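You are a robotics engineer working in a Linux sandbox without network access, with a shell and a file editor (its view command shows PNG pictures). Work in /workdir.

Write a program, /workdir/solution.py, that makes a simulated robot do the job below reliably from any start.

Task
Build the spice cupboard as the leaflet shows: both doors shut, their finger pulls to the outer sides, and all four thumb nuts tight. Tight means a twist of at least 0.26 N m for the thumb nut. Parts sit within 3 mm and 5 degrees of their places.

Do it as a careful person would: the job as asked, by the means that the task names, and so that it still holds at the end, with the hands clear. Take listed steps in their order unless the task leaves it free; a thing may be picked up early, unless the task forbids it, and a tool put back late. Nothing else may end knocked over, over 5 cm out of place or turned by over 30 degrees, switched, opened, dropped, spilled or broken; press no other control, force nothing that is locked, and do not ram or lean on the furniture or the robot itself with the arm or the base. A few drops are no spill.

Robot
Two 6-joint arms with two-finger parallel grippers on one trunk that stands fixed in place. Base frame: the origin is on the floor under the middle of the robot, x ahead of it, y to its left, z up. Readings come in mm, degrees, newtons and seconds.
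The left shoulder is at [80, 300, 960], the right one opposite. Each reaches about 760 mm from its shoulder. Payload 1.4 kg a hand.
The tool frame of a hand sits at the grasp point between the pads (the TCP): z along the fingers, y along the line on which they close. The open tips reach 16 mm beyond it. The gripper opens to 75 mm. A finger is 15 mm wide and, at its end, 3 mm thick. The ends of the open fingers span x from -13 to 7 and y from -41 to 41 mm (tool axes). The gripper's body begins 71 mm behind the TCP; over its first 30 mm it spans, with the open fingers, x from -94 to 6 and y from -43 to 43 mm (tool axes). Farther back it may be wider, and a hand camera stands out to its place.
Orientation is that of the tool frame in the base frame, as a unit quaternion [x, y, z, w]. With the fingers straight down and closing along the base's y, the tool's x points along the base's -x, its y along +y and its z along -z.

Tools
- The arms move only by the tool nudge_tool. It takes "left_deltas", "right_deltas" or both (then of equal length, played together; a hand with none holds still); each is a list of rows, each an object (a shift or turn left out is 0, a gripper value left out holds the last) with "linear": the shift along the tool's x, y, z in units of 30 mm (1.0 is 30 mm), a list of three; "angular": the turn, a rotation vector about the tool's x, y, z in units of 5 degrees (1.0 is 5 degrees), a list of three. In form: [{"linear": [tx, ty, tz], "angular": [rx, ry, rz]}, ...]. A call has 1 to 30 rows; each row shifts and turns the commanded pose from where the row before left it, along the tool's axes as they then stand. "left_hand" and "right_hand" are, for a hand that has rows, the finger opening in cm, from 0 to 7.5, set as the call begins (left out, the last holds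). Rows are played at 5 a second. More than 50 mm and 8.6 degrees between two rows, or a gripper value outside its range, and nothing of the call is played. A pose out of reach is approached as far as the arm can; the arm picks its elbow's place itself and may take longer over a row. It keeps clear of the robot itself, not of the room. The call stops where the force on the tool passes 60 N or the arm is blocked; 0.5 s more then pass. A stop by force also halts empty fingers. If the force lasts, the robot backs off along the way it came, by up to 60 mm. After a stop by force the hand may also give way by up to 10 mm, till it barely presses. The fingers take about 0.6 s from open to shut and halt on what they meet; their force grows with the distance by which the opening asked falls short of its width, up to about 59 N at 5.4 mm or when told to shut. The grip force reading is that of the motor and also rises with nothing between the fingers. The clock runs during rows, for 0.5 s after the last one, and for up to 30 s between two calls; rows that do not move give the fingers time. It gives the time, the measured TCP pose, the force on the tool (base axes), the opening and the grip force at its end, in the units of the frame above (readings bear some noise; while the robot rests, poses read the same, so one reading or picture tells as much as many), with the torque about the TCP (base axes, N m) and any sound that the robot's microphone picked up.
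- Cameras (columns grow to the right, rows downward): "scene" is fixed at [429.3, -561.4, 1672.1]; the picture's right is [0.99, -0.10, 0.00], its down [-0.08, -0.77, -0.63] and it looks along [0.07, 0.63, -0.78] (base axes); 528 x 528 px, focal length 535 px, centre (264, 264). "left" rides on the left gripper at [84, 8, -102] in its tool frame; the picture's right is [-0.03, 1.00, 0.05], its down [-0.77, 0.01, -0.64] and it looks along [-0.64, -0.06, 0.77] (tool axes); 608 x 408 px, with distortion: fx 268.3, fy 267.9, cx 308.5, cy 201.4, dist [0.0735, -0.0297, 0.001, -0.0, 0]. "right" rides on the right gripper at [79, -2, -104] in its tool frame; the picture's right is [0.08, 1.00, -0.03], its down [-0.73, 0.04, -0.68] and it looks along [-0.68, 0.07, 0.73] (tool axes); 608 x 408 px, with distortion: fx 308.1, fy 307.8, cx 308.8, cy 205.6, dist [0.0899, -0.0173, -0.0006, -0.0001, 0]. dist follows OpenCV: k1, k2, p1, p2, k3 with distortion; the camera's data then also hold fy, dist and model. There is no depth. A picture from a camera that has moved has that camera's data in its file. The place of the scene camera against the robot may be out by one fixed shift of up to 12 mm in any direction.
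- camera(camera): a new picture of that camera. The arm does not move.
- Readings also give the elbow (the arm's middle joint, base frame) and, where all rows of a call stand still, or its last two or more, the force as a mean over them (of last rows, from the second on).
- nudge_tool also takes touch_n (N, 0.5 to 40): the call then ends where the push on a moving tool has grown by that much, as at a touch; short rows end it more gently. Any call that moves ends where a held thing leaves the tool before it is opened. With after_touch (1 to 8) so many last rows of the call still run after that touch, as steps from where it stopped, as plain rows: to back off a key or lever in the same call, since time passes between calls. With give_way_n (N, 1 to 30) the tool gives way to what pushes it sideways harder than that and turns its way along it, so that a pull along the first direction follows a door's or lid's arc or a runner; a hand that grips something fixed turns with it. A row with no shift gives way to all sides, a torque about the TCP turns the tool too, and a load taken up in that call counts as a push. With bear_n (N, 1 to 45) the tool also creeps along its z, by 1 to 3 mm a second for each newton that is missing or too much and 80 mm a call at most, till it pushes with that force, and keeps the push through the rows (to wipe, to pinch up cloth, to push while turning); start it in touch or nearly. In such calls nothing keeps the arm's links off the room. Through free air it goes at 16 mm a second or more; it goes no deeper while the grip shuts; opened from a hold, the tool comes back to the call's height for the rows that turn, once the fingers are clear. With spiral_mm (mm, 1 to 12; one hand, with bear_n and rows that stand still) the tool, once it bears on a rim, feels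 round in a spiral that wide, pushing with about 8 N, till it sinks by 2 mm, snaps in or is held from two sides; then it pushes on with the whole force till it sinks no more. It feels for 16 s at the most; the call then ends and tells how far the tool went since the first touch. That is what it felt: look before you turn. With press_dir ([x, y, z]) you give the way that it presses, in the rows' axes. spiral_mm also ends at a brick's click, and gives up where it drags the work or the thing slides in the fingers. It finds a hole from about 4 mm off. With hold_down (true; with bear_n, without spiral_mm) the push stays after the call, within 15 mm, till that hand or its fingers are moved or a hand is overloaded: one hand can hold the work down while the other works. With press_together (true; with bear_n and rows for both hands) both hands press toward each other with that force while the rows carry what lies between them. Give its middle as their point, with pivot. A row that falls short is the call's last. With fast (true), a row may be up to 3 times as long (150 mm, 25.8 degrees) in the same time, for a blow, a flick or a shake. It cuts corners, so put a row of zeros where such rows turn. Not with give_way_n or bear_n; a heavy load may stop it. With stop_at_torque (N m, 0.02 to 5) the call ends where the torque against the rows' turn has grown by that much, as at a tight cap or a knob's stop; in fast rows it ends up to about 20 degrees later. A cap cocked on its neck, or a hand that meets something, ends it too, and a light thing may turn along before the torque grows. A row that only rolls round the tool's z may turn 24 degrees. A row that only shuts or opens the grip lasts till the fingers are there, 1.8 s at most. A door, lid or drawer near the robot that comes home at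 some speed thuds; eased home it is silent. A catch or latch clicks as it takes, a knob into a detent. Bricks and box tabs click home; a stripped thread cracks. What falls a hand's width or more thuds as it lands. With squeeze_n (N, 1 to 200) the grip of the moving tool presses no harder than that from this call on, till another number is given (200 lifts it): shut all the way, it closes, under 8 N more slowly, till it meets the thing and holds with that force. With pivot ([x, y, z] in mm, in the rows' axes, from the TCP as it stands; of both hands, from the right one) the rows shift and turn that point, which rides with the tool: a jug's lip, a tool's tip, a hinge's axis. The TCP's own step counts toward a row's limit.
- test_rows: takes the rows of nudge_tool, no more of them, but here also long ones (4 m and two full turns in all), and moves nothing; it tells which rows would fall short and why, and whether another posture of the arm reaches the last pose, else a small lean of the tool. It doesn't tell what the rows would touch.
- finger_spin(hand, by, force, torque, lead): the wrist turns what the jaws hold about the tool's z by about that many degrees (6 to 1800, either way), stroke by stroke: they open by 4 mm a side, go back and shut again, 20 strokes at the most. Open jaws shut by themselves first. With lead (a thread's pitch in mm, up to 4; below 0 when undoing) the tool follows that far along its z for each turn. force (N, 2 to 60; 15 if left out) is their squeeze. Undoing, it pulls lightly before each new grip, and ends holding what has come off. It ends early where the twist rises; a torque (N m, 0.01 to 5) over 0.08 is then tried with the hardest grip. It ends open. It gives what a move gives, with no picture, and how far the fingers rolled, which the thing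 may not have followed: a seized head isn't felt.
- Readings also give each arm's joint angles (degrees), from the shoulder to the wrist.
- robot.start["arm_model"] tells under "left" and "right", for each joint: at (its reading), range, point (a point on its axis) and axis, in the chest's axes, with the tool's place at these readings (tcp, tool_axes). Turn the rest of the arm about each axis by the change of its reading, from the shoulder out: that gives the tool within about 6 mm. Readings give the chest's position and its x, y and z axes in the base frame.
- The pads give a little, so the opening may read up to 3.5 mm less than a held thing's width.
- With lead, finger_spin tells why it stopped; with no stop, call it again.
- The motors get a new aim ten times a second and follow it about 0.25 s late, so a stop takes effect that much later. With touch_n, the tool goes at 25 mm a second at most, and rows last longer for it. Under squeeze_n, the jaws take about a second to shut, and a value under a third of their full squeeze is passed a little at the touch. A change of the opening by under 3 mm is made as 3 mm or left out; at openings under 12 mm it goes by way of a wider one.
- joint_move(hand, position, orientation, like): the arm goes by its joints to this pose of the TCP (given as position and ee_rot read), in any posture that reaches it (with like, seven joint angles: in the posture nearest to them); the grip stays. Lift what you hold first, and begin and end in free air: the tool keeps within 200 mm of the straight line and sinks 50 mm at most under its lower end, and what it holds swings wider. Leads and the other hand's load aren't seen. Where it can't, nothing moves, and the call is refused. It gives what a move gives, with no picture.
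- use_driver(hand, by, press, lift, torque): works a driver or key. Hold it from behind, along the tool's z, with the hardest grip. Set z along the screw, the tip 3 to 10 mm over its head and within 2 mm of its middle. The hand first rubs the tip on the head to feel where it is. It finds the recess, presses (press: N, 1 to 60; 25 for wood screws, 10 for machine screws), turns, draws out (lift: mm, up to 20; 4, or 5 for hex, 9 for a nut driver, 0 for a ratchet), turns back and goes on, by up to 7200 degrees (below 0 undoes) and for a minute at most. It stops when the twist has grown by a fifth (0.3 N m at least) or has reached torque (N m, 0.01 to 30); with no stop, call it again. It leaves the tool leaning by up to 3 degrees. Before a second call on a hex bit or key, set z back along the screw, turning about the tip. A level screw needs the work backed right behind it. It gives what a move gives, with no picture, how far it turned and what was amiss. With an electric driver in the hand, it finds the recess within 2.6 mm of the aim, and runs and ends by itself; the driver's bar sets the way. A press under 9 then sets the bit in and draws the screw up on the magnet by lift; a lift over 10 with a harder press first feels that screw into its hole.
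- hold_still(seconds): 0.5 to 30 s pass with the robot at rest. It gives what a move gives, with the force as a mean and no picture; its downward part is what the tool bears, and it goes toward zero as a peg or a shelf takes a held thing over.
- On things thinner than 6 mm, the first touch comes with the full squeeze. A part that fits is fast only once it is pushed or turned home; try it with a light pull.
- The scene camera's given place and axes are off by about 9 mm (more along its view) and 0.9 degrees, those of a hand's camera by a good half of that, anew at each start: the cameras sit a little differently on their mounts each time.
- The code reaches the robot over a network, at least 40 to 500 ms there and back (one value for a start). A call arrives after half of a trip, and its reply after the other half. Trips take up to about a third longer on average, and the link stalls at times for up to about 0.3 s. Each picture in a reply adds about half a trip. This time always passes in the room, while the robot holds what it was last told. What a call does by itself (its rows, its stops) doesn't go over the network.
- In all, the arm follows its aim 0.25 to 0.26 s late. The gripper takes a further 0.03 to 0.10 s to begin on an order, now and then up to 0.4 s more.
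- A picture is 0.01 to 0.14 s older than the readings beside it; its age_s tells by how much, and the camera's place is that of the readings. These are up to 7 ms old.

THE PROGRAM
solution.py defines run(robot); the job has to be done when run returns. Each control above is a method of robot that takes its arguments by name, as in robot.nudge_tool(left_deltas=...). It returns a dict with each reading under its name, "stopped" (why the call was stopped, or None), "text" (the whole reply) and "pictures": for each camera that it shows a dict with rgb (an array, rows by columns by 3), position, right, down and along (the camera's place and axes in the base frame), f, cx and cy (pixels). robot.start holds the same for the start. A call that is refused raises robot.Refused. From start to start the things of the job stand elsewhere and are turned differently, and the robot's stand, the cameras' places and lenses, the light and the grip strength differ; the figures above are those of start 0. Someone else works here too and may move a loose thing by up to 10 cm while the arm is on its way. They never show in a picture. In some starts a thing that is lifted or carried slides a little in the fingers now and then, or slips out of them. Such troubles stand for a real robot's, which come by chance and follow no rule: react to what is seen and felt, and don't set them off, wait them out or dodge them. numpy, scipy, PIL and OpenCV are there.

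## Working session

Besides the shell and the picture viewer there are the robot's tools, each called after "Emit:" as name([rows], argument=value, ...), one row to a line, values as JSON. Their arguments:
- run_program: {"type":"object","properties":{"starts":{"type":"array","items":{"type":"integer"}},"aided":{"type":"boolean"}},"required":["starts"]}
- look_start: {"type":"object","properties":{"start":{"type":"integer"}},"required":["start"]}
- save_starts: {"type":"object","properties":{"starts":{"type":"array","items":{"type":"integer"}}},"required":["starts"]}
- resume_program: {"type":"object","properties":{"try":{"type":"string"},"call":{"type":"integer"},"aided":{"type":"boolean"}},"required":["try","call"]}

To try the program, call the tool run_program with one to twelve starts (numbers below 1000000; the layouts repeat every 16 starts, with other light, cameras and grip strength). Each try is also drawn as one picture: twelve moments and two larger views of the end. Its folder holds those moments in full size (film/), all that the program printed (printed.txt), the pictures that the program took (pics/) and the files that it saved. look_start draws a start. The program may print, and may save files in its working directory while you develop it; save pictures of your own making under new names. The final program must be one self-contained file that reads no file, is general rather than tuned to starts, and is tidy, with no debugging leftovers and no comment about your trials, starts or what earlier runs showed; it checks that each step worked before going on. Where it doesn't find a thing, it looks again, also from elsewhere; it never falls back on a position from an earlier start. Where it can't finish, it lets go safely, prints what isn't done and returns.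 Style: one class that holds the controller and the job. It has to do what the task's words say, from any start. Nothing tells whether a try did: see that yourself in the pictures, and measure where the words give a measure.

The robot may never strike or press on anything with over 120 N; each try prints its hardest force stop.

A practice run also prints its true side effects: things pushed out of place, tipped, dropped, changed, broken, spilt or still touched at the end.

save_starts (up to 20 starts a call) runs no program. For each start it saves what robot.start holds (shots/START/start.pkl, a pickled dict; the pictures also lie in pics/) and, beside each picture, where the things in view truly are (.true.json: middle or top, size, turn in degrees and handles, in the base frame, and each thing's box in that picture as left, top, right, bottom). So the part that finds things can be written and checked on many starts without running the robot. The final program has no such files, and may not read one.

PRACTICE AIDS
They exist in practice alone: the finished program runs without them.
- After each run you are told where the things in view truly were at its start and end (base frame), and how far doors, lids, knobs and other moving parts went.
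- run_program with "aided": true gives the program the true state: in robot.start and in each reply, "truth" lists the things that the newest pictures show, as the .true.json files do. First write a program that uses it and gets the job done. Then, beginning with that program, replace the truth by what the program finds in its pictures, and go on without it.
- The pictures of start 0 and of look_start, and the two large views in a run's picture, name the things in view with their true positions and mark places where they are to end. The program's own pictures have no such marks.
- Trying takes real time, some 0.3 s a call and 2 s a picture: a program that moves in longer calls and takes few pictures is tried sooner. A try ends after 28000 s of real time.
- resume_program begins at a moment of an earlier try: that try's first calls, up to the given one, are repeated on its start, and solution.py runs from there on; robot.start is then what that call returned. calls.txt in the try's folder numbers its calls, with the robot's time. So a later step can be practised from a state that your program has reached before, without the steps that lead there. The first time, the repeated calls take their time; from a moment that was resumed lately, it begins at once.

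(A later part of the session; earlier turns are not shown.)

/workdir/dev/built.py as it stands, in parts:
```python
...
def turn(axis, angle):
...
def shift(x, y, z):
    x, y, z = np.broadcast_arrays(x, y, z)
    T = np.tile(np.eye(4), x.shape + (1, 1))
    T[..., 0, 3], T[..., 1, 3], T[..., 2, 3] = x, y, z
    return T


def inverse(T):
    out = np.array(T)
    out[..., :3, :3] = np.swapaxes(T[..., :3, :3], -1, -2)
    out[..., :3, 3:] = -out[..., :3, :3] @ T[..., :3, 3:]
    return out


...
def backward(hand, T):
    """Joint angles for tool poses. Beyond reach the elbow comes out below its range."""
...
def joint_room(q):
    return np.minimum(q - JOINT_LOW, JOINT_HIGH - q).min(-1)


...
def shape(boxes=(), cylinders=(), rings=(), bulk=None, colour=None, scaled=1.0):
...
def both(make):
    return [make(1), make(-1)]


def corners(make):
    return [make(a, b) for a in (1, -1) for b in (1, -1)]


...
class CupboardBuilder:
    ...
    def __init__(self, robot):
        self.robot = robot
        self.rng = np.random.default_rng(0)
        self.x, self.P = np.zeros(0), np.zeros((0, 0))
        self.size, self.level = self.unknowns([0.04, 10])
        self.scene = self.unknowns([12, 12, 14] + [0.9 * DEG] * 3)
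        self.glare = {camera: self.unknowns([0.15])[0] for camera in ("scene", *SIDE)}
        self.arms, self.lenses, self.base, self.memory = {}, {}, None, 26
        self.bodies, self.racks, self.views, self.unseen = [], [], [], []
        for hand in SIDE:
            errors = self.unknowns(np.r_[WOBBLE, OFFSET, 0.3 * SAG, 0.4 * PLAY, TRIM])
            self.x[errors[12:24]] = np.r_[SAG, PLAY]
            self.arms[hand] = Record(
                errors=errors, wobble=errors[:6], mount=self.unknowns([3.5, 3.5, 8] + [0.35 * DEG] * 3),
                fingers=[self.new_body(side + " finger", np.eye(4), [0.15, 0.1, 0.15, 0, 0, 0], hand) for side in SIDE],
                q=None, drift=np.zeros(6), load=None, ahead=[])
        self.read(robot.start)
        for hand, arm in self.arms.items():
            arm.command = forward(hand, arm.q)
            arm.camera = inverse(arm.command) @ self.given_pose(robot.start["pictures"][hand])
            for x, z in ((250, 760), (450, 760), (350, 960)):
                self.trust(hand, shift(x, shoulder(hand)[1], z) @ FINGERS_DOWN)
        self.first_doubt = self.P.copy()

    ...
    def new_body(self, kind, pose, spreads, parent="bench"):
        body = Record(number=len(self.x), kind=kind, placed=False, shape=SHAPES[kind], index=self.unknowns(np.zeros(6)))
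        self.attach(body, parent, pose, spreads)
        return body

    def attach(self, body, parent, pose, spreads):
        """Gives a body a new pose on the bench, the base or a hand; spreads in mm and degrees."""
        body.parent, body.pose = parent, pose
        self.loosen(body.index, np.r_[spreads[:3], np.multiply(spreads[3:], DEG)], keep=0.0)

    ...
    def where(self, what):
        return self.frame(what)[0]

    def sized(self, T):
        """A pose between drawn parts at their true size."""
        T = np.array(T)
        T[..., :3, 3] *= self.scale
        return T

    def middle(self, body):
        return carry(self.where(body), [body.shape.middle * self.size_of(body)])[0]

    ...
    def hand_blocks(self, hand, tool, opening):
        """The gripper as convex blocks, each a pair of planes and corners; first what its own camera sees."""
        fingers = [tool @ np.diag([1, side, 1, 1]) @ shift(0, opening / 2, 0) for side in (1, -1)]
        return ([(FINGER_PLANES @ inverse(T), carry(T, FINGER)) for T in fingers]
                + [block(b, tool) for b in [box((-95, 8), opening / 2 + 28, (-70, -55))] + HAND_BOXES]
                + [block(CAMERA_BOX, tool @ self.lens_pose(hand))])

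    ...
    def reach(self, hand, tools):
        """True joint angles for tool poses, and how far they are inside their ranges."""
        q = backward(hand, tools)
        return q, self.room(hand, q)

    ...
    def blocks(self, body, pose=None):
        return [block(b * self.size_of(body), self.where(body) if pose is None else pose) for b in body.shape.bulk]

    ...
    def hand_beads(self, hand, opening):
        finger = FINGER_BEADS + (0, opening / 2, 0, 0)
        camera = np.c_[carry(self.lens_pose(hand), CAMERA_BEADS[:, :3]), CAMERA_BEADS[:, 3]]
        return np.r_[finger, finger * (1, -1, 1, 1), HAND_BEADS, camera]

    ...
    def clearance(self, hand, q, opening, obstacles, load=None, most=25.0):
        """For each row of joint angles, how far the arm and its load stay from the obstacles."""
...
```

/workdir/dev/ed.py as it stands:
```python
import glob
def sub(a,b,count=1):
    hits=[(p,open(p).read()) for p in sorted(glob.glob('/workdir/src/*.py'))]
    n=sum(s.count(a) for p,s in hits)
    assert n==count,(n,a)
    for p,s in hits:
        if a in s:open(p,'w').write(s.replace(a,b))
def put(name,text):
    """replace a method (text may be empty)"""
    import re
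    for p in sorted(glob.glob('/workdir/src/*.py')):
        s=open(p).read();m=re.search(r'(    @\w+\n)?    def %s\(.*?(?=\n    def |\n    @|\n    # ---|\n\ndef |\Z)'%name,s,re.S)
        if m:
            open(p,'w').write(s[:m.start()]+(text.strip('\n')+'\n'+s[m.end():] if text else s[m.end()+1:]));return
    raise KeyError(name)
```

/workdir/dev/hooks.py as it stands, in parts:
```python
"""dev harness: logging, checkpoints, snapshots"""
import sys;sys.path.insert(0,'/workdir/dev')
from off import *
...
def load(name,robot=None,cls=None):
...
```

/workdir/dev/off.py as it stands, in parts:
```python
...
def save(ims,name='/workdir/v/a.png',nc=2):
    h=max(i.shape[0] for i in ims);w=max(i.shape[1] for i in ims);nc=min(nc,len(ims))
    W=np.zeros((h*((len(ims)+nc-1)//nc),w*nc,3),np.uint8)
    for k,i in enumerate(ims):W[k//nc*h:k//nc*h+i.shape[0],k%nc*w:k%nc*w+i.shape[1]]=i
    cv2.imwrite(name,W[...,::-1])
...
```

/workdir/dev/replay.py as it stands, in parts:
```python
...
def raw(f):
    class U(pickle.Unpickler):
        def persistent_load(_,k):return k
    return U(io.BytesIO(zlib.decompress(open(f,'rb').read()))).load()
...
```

View /workdir/v/a.png

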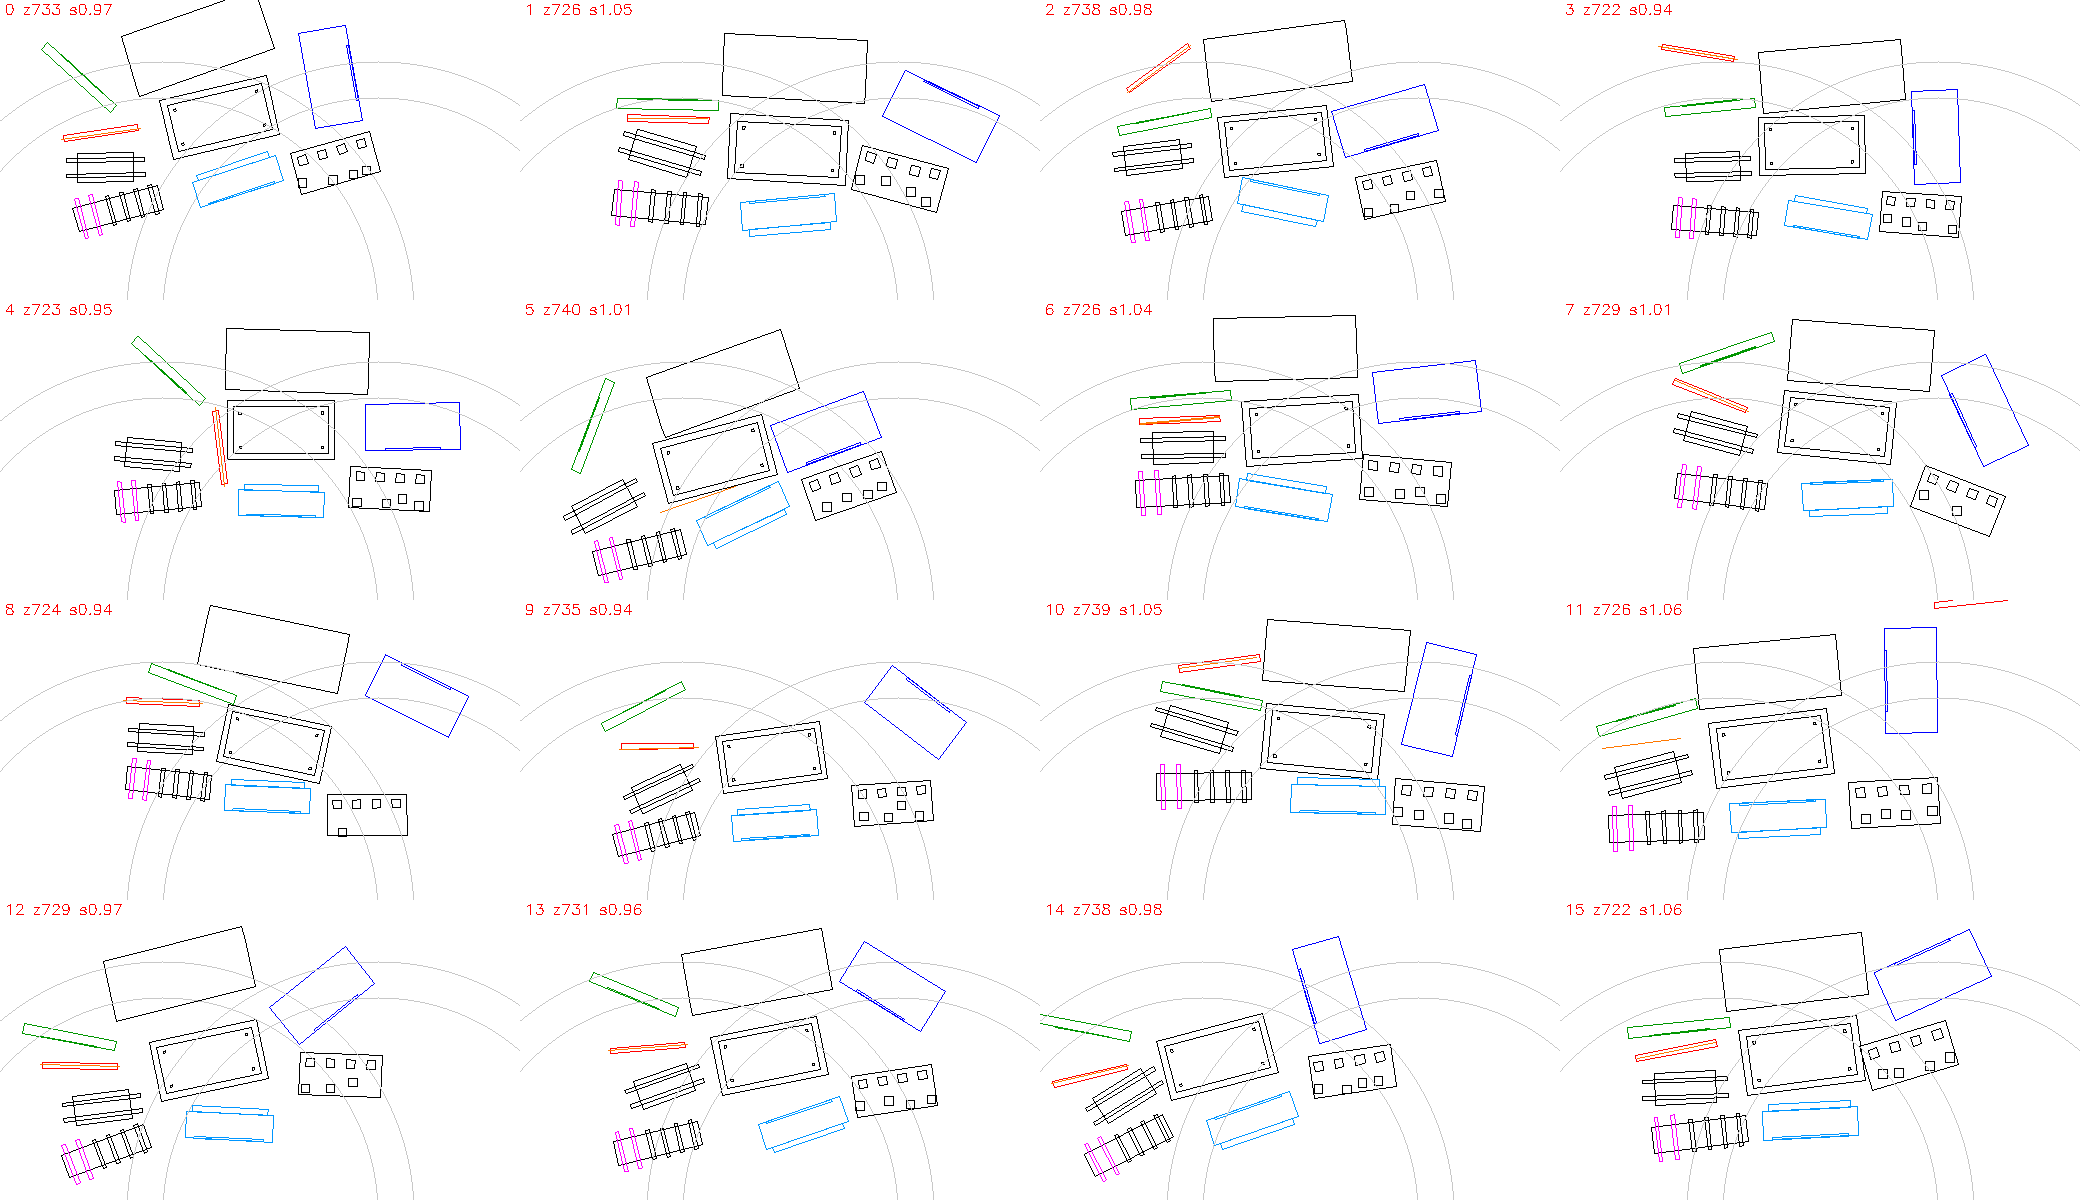

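```bash
cd /workdir && cat > src/07_holds.py <<'EOF'


# ---------------------------------------------------------------- how parts are held and where they go

def spread(limit, step):
    return np.arange(-limit, limit + 1, step)


def hold(edge, depth, offsets=(0,), tilts=spread(60, 10), sides=(0,), past=0.0):
    """Pinches over an edge that runs along y: at several offsets along it and tilts in its plane."""
    pinch = np.array([[0, 1, 0, 0], [1, 0, 0, 0], [0, 0, -1, 8.5 - past], [0, 0, 0, 1.0]])
    return [Record(foot=shift(*edge) @ turn(2, side) @ shift(0, offset, -depth), tool=turn(0, tilt) @ pinch,
                   corner=7.5 * (np.cos(tilt) + abs(np.sin(tilt))), cost=(offset / 80) ** 2 + 0.5 * tilt ** 2)
            for side in sides for offset in offsets for tilt in np.multiply(tilts, DEG)]


EITHER = (0, np.pi)
HOLDS = {
    "post": [g for depth in (26, 50, 80) for g in hold((0, 0, POST), depth, tilts=np.r_[-90:-20:10, 30:100:10], past=8.5)],
    "long plank": hold((0, 0, PLANK), 24, spread(90, 30)),
    "short plank": hold((0, 0, PLANK), 16, spread(36, 12)),
    "track": hold((0, 0, 12), 9.5, spread(90, 30)),
    "shelf": hold((-35, 0, 26), 13, spread(81, 27), sides=EITHER),
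    "door": hold((0, 0, DOOR), 22, spread(45, 15), sides=EITHER),
    "top": hold((-64.5, 0, 26), 13, spread(66, 22), sides=EITHER),
    "rail": hold((12.5, 0, 28), 21, spread(66, 22), sides=EITHER),
    "nut": hold((0, 0, NUT), 9.5, tilts=spread(80, 10)),
}
WIDTH = {"post": 24, "long plank": 10, "short plank": 10, "track": 16.6, "shelf": 5, "door": 4, "top": 5, "rail": 2, "nut": 25}
PICK_LEANS = {"track": 24, "rail": 48, "top": 36, "shelf": 18}
POST_TOP = POST - SEAT
# The height at which a part begins to engage, how far it may lean then, how far it may slide home
# by itself, and the points that have to be in place.
FITS = {
    "post": Record(entry=ROD_TOP, lean=0, slide=70, points=[(0, 0, 0), (0, 0, 25)]),
    "long plank": Record(entry=POST_TOP, lean=24, slide=POST_TOP - 4, points=both(lambda b: (0, 112 * b, 0))),
    "short plank": Record(entry=POST_TOP, lean=24, slide=POST_TOP - 4, points=both(lambda b: (0, 42 * b, 0))),
    "track": Record(entry=POST_TOP, lean=42, slide=15, points=both(lambda b: (0, 112 * b, 0))),
    "shelf": Record(entry=POST_TOP, lean=30, slide=0, points=both(lambda b: (0, 120 * b, 0))),
    "door": Record(entry=12, lean=6, slide=0, points=both(lambda b: (0, 58 * b, 0))),
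    "top": Record(entry=ROD_TOP, lean=6, slide=20, points=corners(lambda a, b: (ROD_X * a, ROD_Y * b, 0))),
    "rail": Record(entry=ROD_TOP, lean=24, slide=10, points=both(lambda b: (0, ROD_Y * b, 0))),
    "nut": Record(entry=ROD_TOP, lean=0, slide=0, points=[(0, 0, 0)]),
}


def walls(z):
    return [("long plank", shift(ROD_X, 0, z))] + both(lambda b: ("short plank", shift(0, -ROD_Y * b, z) @ turn(2, np.pi / 2)))


STEPS = (corners(lambda a, b: ("post", shift(ROD_X * a, ROD_Y * b, -SEAT)))
         + walls(0) + [("track", shift(-ROD_X, 0, 0)), ("shelf", shift(0, 0, PLANK))] + walls(PLANK + BOARD)
         + both(lambda b: ("door", shift(3.3 * b - ROD_X, -54 * b, 2) @ turn(2, np.pi * (b > 0))))
         + [("top", shift(0, 0, POST_TOP)), ("rail", shift(ROD_X + 0.5, 0, POST_TOP + BOARD))]
         + corners(lambda a, b: ("nut", shift(ROD_X * a, ROD_Y * b, POST_TOP + BOARD + 1 + a))))
SLIP = (1.5, 0.1, 2, 0.2, 2.5, 0.2)
PASS_COST = 2.0
EOF
cat > src/40_plan.py <<'EOF'

    # ------------------------------------------------------------ planning

    @staticmethod
    def twins(part):
        """The turns that leave a part the same."""
        n = SYMMETRY.get(part.kind, 1)
        return turn(2, np.arange(n) * 2 * np.pi / n)

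    def grasps(self, part):
        """All ways to hold a part: pivots on the part, the tool as seen from each, and their costs."""
        holds, twins = HOLDS[part.kind], self.twins(part)
        pivots = (twins[:, None] @ [self.sized(g.foot) @ shift(0, 0, g.corner) for g in holds]).reshape(-1, 4, 4)
        rest = np.array([g.tool for g in holds] * len(twins))
        return Record(pivots=pivots, rest=rest, tools=pivots @ rest, cost=np.array([g.cost for g in holds] * len(twins)))

    def width(self, part):
        return WIDTH[part.kind] * self.scale

    def strain(self, hand, tools, opening, obstacles):
        """A cost for each row of tool poses that grows near joint limits and obstacles; infinite beyond."""
        q, room = self.reach(hand, tools)
        room = room.min(1)
        gap = np.where(room > 0, 5.0, -1.0)
        for k in range(tools.shape[1]):
            rows = np.flatnonzero(gap > 0)
            gap[rows] = np.minimum(gap[rows], self.clearance(hand, q[rows, k], opening, obstacles, most=5.0))
        return np.where(gap > 0, (1 - room / (12 * DEG)).clip(0) + 0.5 * (1 - gap / 5), np.inf)

    @staticmethod
    def leans(limit):
        return sorted(spread(limit, 6) * DEG, key=abs)

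    def leaning(self, part, grasps, k, lean):
        """The tool's pose and opening for taking a part with the fingers leaning across the edge."""
        opening = self.width(part) + 12 + 10 * abs(lean)
        tools = self.where(part) @ grasps.pivots[k] @ turn(1, lean) @ grasps.rest[k]
        return shift(0, 0, opening / 2 * abs(np.sin(lean)) + 7.5 * (np.cos(lean) - 1)) @ tools, opening

    def picks(self, hand, part, grasps, wanted):
        """For each wanted grasp: the cost of taking the part with it, and how far the fingers must lean."""
        cost, leans = np.full(len(wanted), np.inf), np.zeros(len(wanted))
        obstacles = self.obstacles()
        for lean in self.leans(PICK_LEANS.get(part.kind, 0)):
            rows = np.flatnonzero(wanted & (cost > 16 * lean ** 2))
            tools, opening = self.leaning(part, grasps, rows, lean)
            way = np.stack([tools, tools @ shift(0, 0, -20), tools @ shift(0, 0, -45), shift(0, 0, 26) @ tools], 1)
            new = self.strain(hand, way, opening, obstacles) + 16 * lean ** 2
            better = new < cost[rows]
            cost[rows[better]], leans[rows[better]] = new[better], lean
        return cost, leans

    def raised(self, part, place, height, lean=0.0):
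        """The part's pose so far over its place, leaning about the edge that is then the lowest."""
        edge = self.sized(shift(part.shape.bounds[int(lean > 0), 0], 0, 0))
        centred = shift(-edge[0, 3] * (1 - np.cos(lean)) * (part.kind != "shelf"), 0, height)
        return self.where(self.base) @ self.sized(place) @ centred @ edge @ turn(1, lean) @ inverse(edge)

    def placings(self, hand, part, place, tools):
        """For each grasp: the cost of fitting the part with it, the lean, and the height of letting go."""
        fit = FITS[part.kind]
        entry = (fit.entry - place[2, 3]) * self.scale
        heights = np.r_[entry + 8, np.linspace(entry - 4, 0, 2 + int(entry / 14))]
        cost, leans, ends = np.full(len(tools), np.inf), np.zeros(len(tools)), np.zeros(len(tools))
        obstacles = self.obstacles(part)
        for lean in self.leans(fit.lean):
            rows, worst = np.flatnonzero(cost > abs(lean) * 10), np.zeros(len(cost))
            for height in heights[:2 if lean and "plank" in part.kind else None]:
                way = self.raised(part, place, height, lean) @ tools[rows, None]
                worst[rows] = np.maximum(worst[rows], self.strain(hand, way, self.width(part) + 7, obstacles))
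                rows = rows[worst[rows] < np.inf]
                if height < entry and height <= fit.slide * self.scale + 0.5:
                    new = worst[rows] + abs(lean) * 10 + height / 25
                    better = new < cost[rows]
                    cost[rows[better]], leans[rows[better]], ends[rows[better]] = new[better], lean, height
        return cost, leans, ends

    def meeting_poses(self, part, count):
        """Poses of a part in the free air between the arms."""
        x, y, z, yaw, axis, tilt = self.rng.uniform((320, -90, 970, -np.pi, -np.pi, 0), (470, 90, 1130, np.pi, np.pi, 1.3), (count, 6)).T
        return shift(x, y, z) @ turn(2, axis) @ turn(1, tilt) @ turn(2, yaw) @ self.sized(shift(*-part.shape.middle))

    def passable(self, part, giver, given, taken):
        """Which pairs of grasps let one hand pass the part to the other."""
        poses, opening = self.meeting_poses(part, 1200), self.width(part) + 12
        able = [np.array([joint_room(backward(hand, poses @ tool)) > 10 * DEG for tool in tools], np.float32)
                for hand, tools in ((giver, given), (OTHER[giver], taken))]
        balls = self.hand_beads(OTHER[giver], opening)
        good = (able[0] @ able[1].T > 3) & (self.gap(balls, taken, self.blocks(part, np.eye(4)), 1.0) > 0)
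        for row, tool in zip(good, given):
            row[row] = self.gap(balls, inverse(tool) @ taken[row], self.hand_blocks(giver, np.eye(4), opening), 4.0) > 3
        return good

    def plan(self, parts, place):
        """The best part and first grasp for this place, and for each grasp the cost of going on from it."""
        grasps, n = self.grasps(parts[0]), len(self.twins(parts[0]))
        onward = {hand: grasps.cost + np.tile(self.placings(hand, parts[0], place, grasps.tools)[0].reshape(n, -1).min(0), n)
                  for hand in SIDE}
        least = min(cost.min() for cost in onward.values())
        for passing in (False, True):
            if passing:
                if parts[0].kind not in self.pairs:
                    self.pairs[parts[0].kind] = self.passable(parts[0], "left", grasps.tools, grasps.tools)
                pairs = {"left": self.pairs[parts[0].kind], "right": self.pairs[parts[0].kind].T}
                for hand in 3 * list(SIDE):
                    passed = np.where(pairs[hand], onward[OTHER[hand]], np.inf).min(1) + PASS_COST + grasps.cost / 2
                    onward[hand] = np.minimum(onward[hand], passed)
            options = []
            for hand, part in itertools.product(SIDE, parts):
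                picking, leans = self.picks(hand, part, grasps, onward[hand] < np.inf)
                total = picking + onward[hand] + abs(self.middle(part)[1]) / 1000
                k = total.argmin()
                options.append(Record(cost=total[k], hand=hand, part=part, grasps=grasps, k=k, lean=leans[k], onward=onward))
            best = min(options, key=lambda option: option.cost)
            if best.cost < least + PASS_COST + 2:
                break
        return best
EOF
python - <<'EOF'
import sys;sys.path.insert(0,'/workdir/dev')
from ed import *
sub("self.arms, self.lenses, self.base, self.memory = {}, {}, None, 26","self.arms, self.lenses, self.pairs, self.base, self.memory = {}, {}, {}, None, 26")
EOF
cat > t24.py <<'EOF'
"""planner feasibility over all layouts"""
import sys;sys.path.insert(0,'dev')
from hooks import *
TR=pickle.load(open('v/truths.pkl','rb'))
def world(n):
    c=load(f'v/w{n}.pkl');c.pairs={};c.views=c.views[-1:]
    c.bodies=[b for b in c.bodies if b.kind!='track']
    for t in TR[n]:
        if t['name']=='double track':c.bodies.append(c.new_body('track',shift(*t['centre'][:2],0)@turn(2,(t['yaw']+90)*DEG),[1]*6))
    nuts=[b for b in c.bodies if b.kind=='nut']
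    for i in range(4-len(nuts)):c.bodies.append(c.new_body('nut',nuts[0].pose,[1]*6))
    return c
def chain(c,p,place):
    hand,k,g=p.hand,p.k,p.grasps;s=hand[0]+('%+.0f'%(p.lean/DEG) if p.lean else '')
    for _ in range(6):
        cost,lean,end=c.placings(hand,p.part,place,c.twins(p.part)@g.tools[k]);j=cost.argmin()
        if cost[j]+g.cost[k]<p.onward[hand][k]+.01:return s+(' L%.0f'%(lean[j]/DEG) if lean[j] else '')+(' d%.0f'%end[j] if end[j] else '')
        P=c.pairs[p.part.kind];k=np.where((P if hand=='left' else P.T)[k],p.onward[OTHER[hand]],np.inf).argmin();hand=OTHER[hand];s+=hand[0]
if __name__=='__main__':
  only=[a for a in sys.argv[1:] if not a.isdigit()]
  for n in [int(a) for a in sys.argv[1:] if a.isdigit()]:
    c=world(n);out=[];t=time.time()
    for kind,place in STEPS:
        parts=[b for b in c.bodies if b.kind==kind and not b.placed];part=parts[0]
        if not only or kind[:3] in only:
            p=c.plan(parts,place);part=p.part
            if p.cost<np.inf:out.append('%s%.0f:%s'%(kind[:3],p.cost,chain(c,p,place)))
            else:
                g=p.grasps;out.append(kind[:3].upper()+':X('+''.join(h[0] for h in SIDE if any(np.isfinite(c.picks(h,b,g,g.cost>=0)[0]).any() for b in parts))+'>'+''.join(h[0] for h in SIDE if np.isfinite(c.placings(h,p.part,place,g.tools)[0]).any())+')')
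        part.placed=True;c.attach(part,c.base,c.sized(place),[.1]*6)
    print(n,'%.0fs'%(time.time()-t),'|'.join(out),flush=True)
EOF
cat > par.sh <<'EOF'
s=$1;shift
(python $s "$@" 0 1 2 3 4 5 6 7 > v/o1 2>&1 &  python $s "$@" 8 9 10 11 12 13 14 15 > v/o2 2>&1; wait); cat v/o1 v/o2
EOF
chmod +x par.sh; ./par.sh t24.py
```

```text
0 9s pos1:l|pos4:r d52|pos1:l|pos1:r|lon8:l L-12 d126|sho7:lr d88|sho2:l d38|tra5:l+6 L-12 d13|she1:l-6|lon6:l L-12 d56|sho5:lr d23|SHO:X(>l)|DOO:X(l>l)|doo1:l|TOP:X(r>l)|RAI:X(l>l)|nut1:l|NUT:X(lr>lr)|nut1:l|nut1:r
1 8s pos3:l d26|pos1:r|pos2:r|pos1:r|lon7:lr d87|sho8:lr d100|sho2:l d37|tra5:l+6 L-18 d12|she2:l-12|lon4:lr d12|sho5:lr d24|sho1:l|DOO:X(l>lr)|doo1:l|top6:r-30|rai6:l-18r|nut1:l|nut1:r|nut1:r|nut1:r
2 6s pos0:l|pos2:r d13|pos1:l|pos1:r|lon7:l L-6 d127|sho7:lr d76|sho2:l d25|tra11:l-24r L-18 d13|she3:l-6 L-6|lon5:l L-6 d57|sho4:lr|SHO:X(>lr)|doo6:lrl|doo1:l|top4:r-12 L-6|rai4:l-12 L-12|nut1:l|nut1:r|nut1:l|nut1:r
3 7s pos0:l|pos1:r|pos1:l|pos1:r|lon6:l d86|sho6:lr d73|sho4:l d86|TRA:X(>lr)|she1:l-6|lon4:l d33|sho6:lrl|SHO:X(>lr)|doo6:lrl|doo1:l|top1:r|rai5:l-18 L-12|nut1:l|nut1:r|nut1:l|nut1:r
4 5s pos2:l|pos1:r|pos2:r|pos1:r|lon9:l L-18 d124|sho4:r d74|sho3:l d37|tra4:l+6 L-12 d12|she1:r+6|lon7:l L-18 d55|sho4:lr d22|SHO:X(>lr)|doo7:lrl|doo1:l|top1:r-6|rai6:l+6 L-24|nut1:l|nut1:r|nut1:r|nut1:r
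5 6s pos0:l|pos1:l|pos1:l|pos1:r|lon1:l|sho6:lr d79|sho8:lrl d66|tra7:lrl|she2:l-6|lon1:l|sho4:lr|SHO:X(l>l)|doo2:l|doo1:l|top1:l-6|rai1:l|nut1:l|nut1:l|nut1:l|nut1:r
6 8s pos2:l d26|pos2:r d26|pos4:rl|pos1:r|lon10:l L-18 d136|sho6:r d95|sho2:l d41|TRA:X(>lr)|she2:l-6|lon7:l L-18 d61|sho4:lr d12|sho2:l d24|doo10:lrlr L6|doo1:l|top4:r-18 L-6|rai10:l-24 L-24|nut1:l|nut1:r|nut1:r|nut1:r
7 8s pos2:l d27|pos1:r|pos3:rl|pos1:r|lon11:l L-24 d131|sho4:r d79|sho3:l d52|tra6:l+12 L-12|she6:rlr|lon7:lr L-6 d59|sho4:lr d12|SHO:X(>lr)|DOO:X(l>lr)|doo1:l|top1:r|RAI:X(l>r)|nut1:l|nut1:r|nut1:l|nut1:r
8 7s pos1:l|pos1:r|pos1:l|pos1:r|lon6:lr d61|sho4:l d61|sho2:l d24|tra6:l-18 L-12 d12|she0:r+6|lon4:lr d11|sho1:l|SHO:X(>lr)|doo2:l|doo1:l|top11:r-36l|rai10:l-36r|nut1:l|nut1:r|nut1:l|nut1:r
9 6s pos0:l|pos1:l|pos1:l|pos1:r|lon2:l d37|sho6:lr d73|sho4:l d73|tra4:l L-12 d12|she0:l-6|lon4:l L-6 d54|sho4:lr|sho4:lr|doo5:lrl|doo1:l|top9:r-24lr|rai2:l-12|nut1:l|nut1:r|nut1:r|nut1:r
10 9s pos2:l d26|pos2:r d13|pos1:l|pos1:r|lon7:lr d87|sho4:r d75|sho2:l d25|TRA:X(>lr)|she1:r+6|lon4:lr d12|sho4:lr|sho1:l|DOO:X(l>lr)|doo1:l|top7:rlr L-6|rai8:l-24r L-6|nut1:l|nut1:r|nut1:r|nut1:r
11 6s pos1:l d13|pos1:l|pos1:l|pos1:l|lon6:l d113|sho3:l d50|sho3:l d25|tra2:l|she1:l|lon4:l L-6 d62|sho4:lr d12|sho2:l d25|doo2:l|doo1:l|top1:r|rai6:l+24 L-12|nut1:l|nut1:l|nut1:l|nut1:r
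12 5s pos0:l|pos1:l|pos2:l|pos1:r|lon2:l|sho7:lr d76|sho6:lrl d25|tra4:l+6 d13|she1:l-6|lon1:l|sho4:lr d11|SHO:X(>lr)|doo3:l L-6|doo1:l|top2:l-12|rai1:l|nut1:l|nut1:l|nut1:l|nut1:r
13 6s pos1:l|pos1:r|pos1:l|pos1:r|lon3:l d37|sho7:lr d87|sho7:lr d87|tra4:l L-12 d12|she1:r-6|lon1:l|sho4:lr|sho4:lr|doo5:lrl|doo1:l|top1:r|rai1:l+6|nut1:l|nut1:r|nut1:r|nut1:r
14 5s pos0:l|pos1:l|pos1:l|pos1:l|lon2:l|sho7:lr d76|sho5:l d89|tra3:l+12 d13|she1:l|lon2:l|sho4:lr d11|SHO:X(>l)|doo1:l|doo1:l|top3:rl|rai3:l+12 L-6|nut1:l|nut1:l|nut1:l|nut1:l
15 6s pos2:l|pos1:r d13|pos1:r|pos0:r|lon3:l d50|sho6:lr d75|sho7:lrl d38|tra4:l L-12 d13|she0:l-6|lon2:l|sho3:lr|sho5:lr d25|doo5:lrl|doo1:l|TOP:X(>lr)|rai2:l|nut1:l|nut1:r|nut1:r|nut1:r
```

```bash
cd /workdir && grep -n "SHOW\|NUT" runs/016_start*/log.txt | cut -c1-110 | head -30; cat > t36.py <<'EOF'
import sys;sys.path.insert(0,'dev')
from replay import *
ims=[]
for a in sys.argv[1:]:
    run,n=a.split(':');d=raw(f'runs/{run.replace("_","_start")}/s{int(n):04d}.pkl');v=d['views'][-1];im=cv2.imdecode(v.rgb,1)
    im=np.ascontiguousarray((255*(im/255)**.7).astype(np.uint8)[::-1,::-1]);cv2.putText(im,a,(4,14),0,.5,(255,255,0));ims.append(im)
save(ims,nc=3)
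EOF
```

```text
runs/016_start54/log.txt:64:[73 166s cpu42] SHOW [ 0.6   2.21 -2.35  0.11  4.26  0.28] [1.5, -1.2, -1.1] 2.4
runs/016_start54/log.txt:66:[75 169s cpu42] SHOW [ 0.6   2.18 -2.34  0.11  4.26  0.28] [1.1, -0.2, 0.3] 2.4
runs/016_start56/log.txt:69:[76 176s cpu42] SHOW [ 2.2   2.37 -3.36  6.24 -7.6   0.4 ] [0.6, -0.4, 0.4] 14.7
runs/016_start56/log.txt:71:[78 178s cpu43] SHOW [ 2.18  4.15 -5.42  0.67 -7.45  0.42] [1.5, 0.2, 0.5] 14.7
runs/016_start60/log.txt:61:[64 133s cpu40] SHOW [ 0.22 -0.7  -0.99  0.06 -0.25  0.12] [2.3, 0.4, -1.9] 4.3
runs/016_start60/log.txt:63:[66 138s cpu41] SHOW [ 0.17 -0.61 -0.95  0.03 -0.12  0.09] [1.3, 0.2, -1.3] 4.3
runs/016_start60/log.txt:65:[68 141s cpu41] SHOW [ 0.04 -0.3  -0.78  0.1  -0.11 -0.01] [1.0, 0.4, -1.1] 4.3
runs/016_start60/log.txt:67:[70 143s cpu41] SHOW [ 0.01 -0.22 -0.74  0.1  -0.07 -0.02] [1.9, 0.8, -1.3] 4.3
runs/016_start62/log.txt:63:[62 141s cpu47] NUT above [-0.33  0.31  2.68] [-0.1, 1.2, -0.7] [-0.02, 0.01, -0.0
runs/016_start62/log.txt:66:[64 145s cpu47] NUT down [-0.79 -0.07 -6.28] [1.1, 0.2, 0.4] [0.0, 0.02, 0.01] 23.
runs/016_start62/log.txt:68:[70 168s cpu48] NUT turned [ -0.18   1.29 -11.59] [-2.2, 0.5, -1.3] [-0.19, 0.17, 
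runs/016_start62/log.txt:70:[72 169s cpu48] NUT pulled [ -0.33   1.5  -10.08] [-3.2, -0.8, -6.6] [0.17, 0.02, 
runs/016_start62/log.txt:72:[74 170s cpu49] NUT back [ -0.07   0.31 -11.27] [-1.3, 1.1, -0.3] [-0.1, -0.08, 0.
runs/016_start62/log.txt:74:[79 182s cpu49] NUT regrip [  0.32  -0.71 -11.78] [-0.5, 1.0, 0.5] [-0.04, -0.06, 
runs/016_start62/log.txt:76:[82 192s cpu49] NUT turned [ -0.42   0.25 -12.06] [5.3, 1.6, 5.5] [-0.1, 0.43, 0.1
runs/016_start62/log.txt:78:[87 204s cpu49] NUT regrip [  0.4   -0.73 -12.48] [-0.4, 0.4, 0.9] [0.0, 0.2, 0.03
runs/016_start62/log.txt:80:[90 213s cpu49] NUT turned [ -1.21   1.3  -12.56] [-3.5, 0.3, 1.1] [-0.38, 0.22, 0
runs/016_start62/log.txt:82:[95 225s cpu50] NUT regrip [ -0.11  -1.17 -12.28] [-0.5, 1.1, 0.4] [-0.07, 0.09, 0
runs/016_start62/log.txt:84:[98 234s cpu50] NUT turned [ -0.71   1.2  -12.73] [-1.1, -1.4, 0.5] [-0.03, 0.29, 
runs/016_start62/log.txt:86:[103 246s cpu50] NUT regrip [  0.06  -0.84 -13.09] [-0.5, 0.1, 0.4] [-0.01, 0.19, 
runs/016_start62/log.txt:88:[106 256s cpu50] NUT turned [ -0.64   1.6  -13.18] [-1.3, -1.3, 1.0] [-0.2, 0.24, 
runs/016_start62/log.txt:90:[111 268s cpu50] NUT regrip [  0.11  -0.82 -13.  ] [-1.4, -0.8, -0.2] [0.05, 0.01,
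runs/016_start62/log.txt:93:[113 331s cpu51] NUT spin [  2.8  -10.77 -15.31] [0.4, 0.9, 0.2] [-0.05, -0.09, 0.
runs/016_start62/log.txt:96:[115 391s cpu51] NUT spin [  1.85 -15.87 -17.6 ] [0.4, -0.2, 0.1] [-0.21, -0.21, -
```

```bash
cd /workdir && python t36.py 016_54:73 016_54:75 016_56:76 016_56:78 016_62:70 016_62:79 016_60:64 016_60:68 016_62:62
```

```text
(no output)
```

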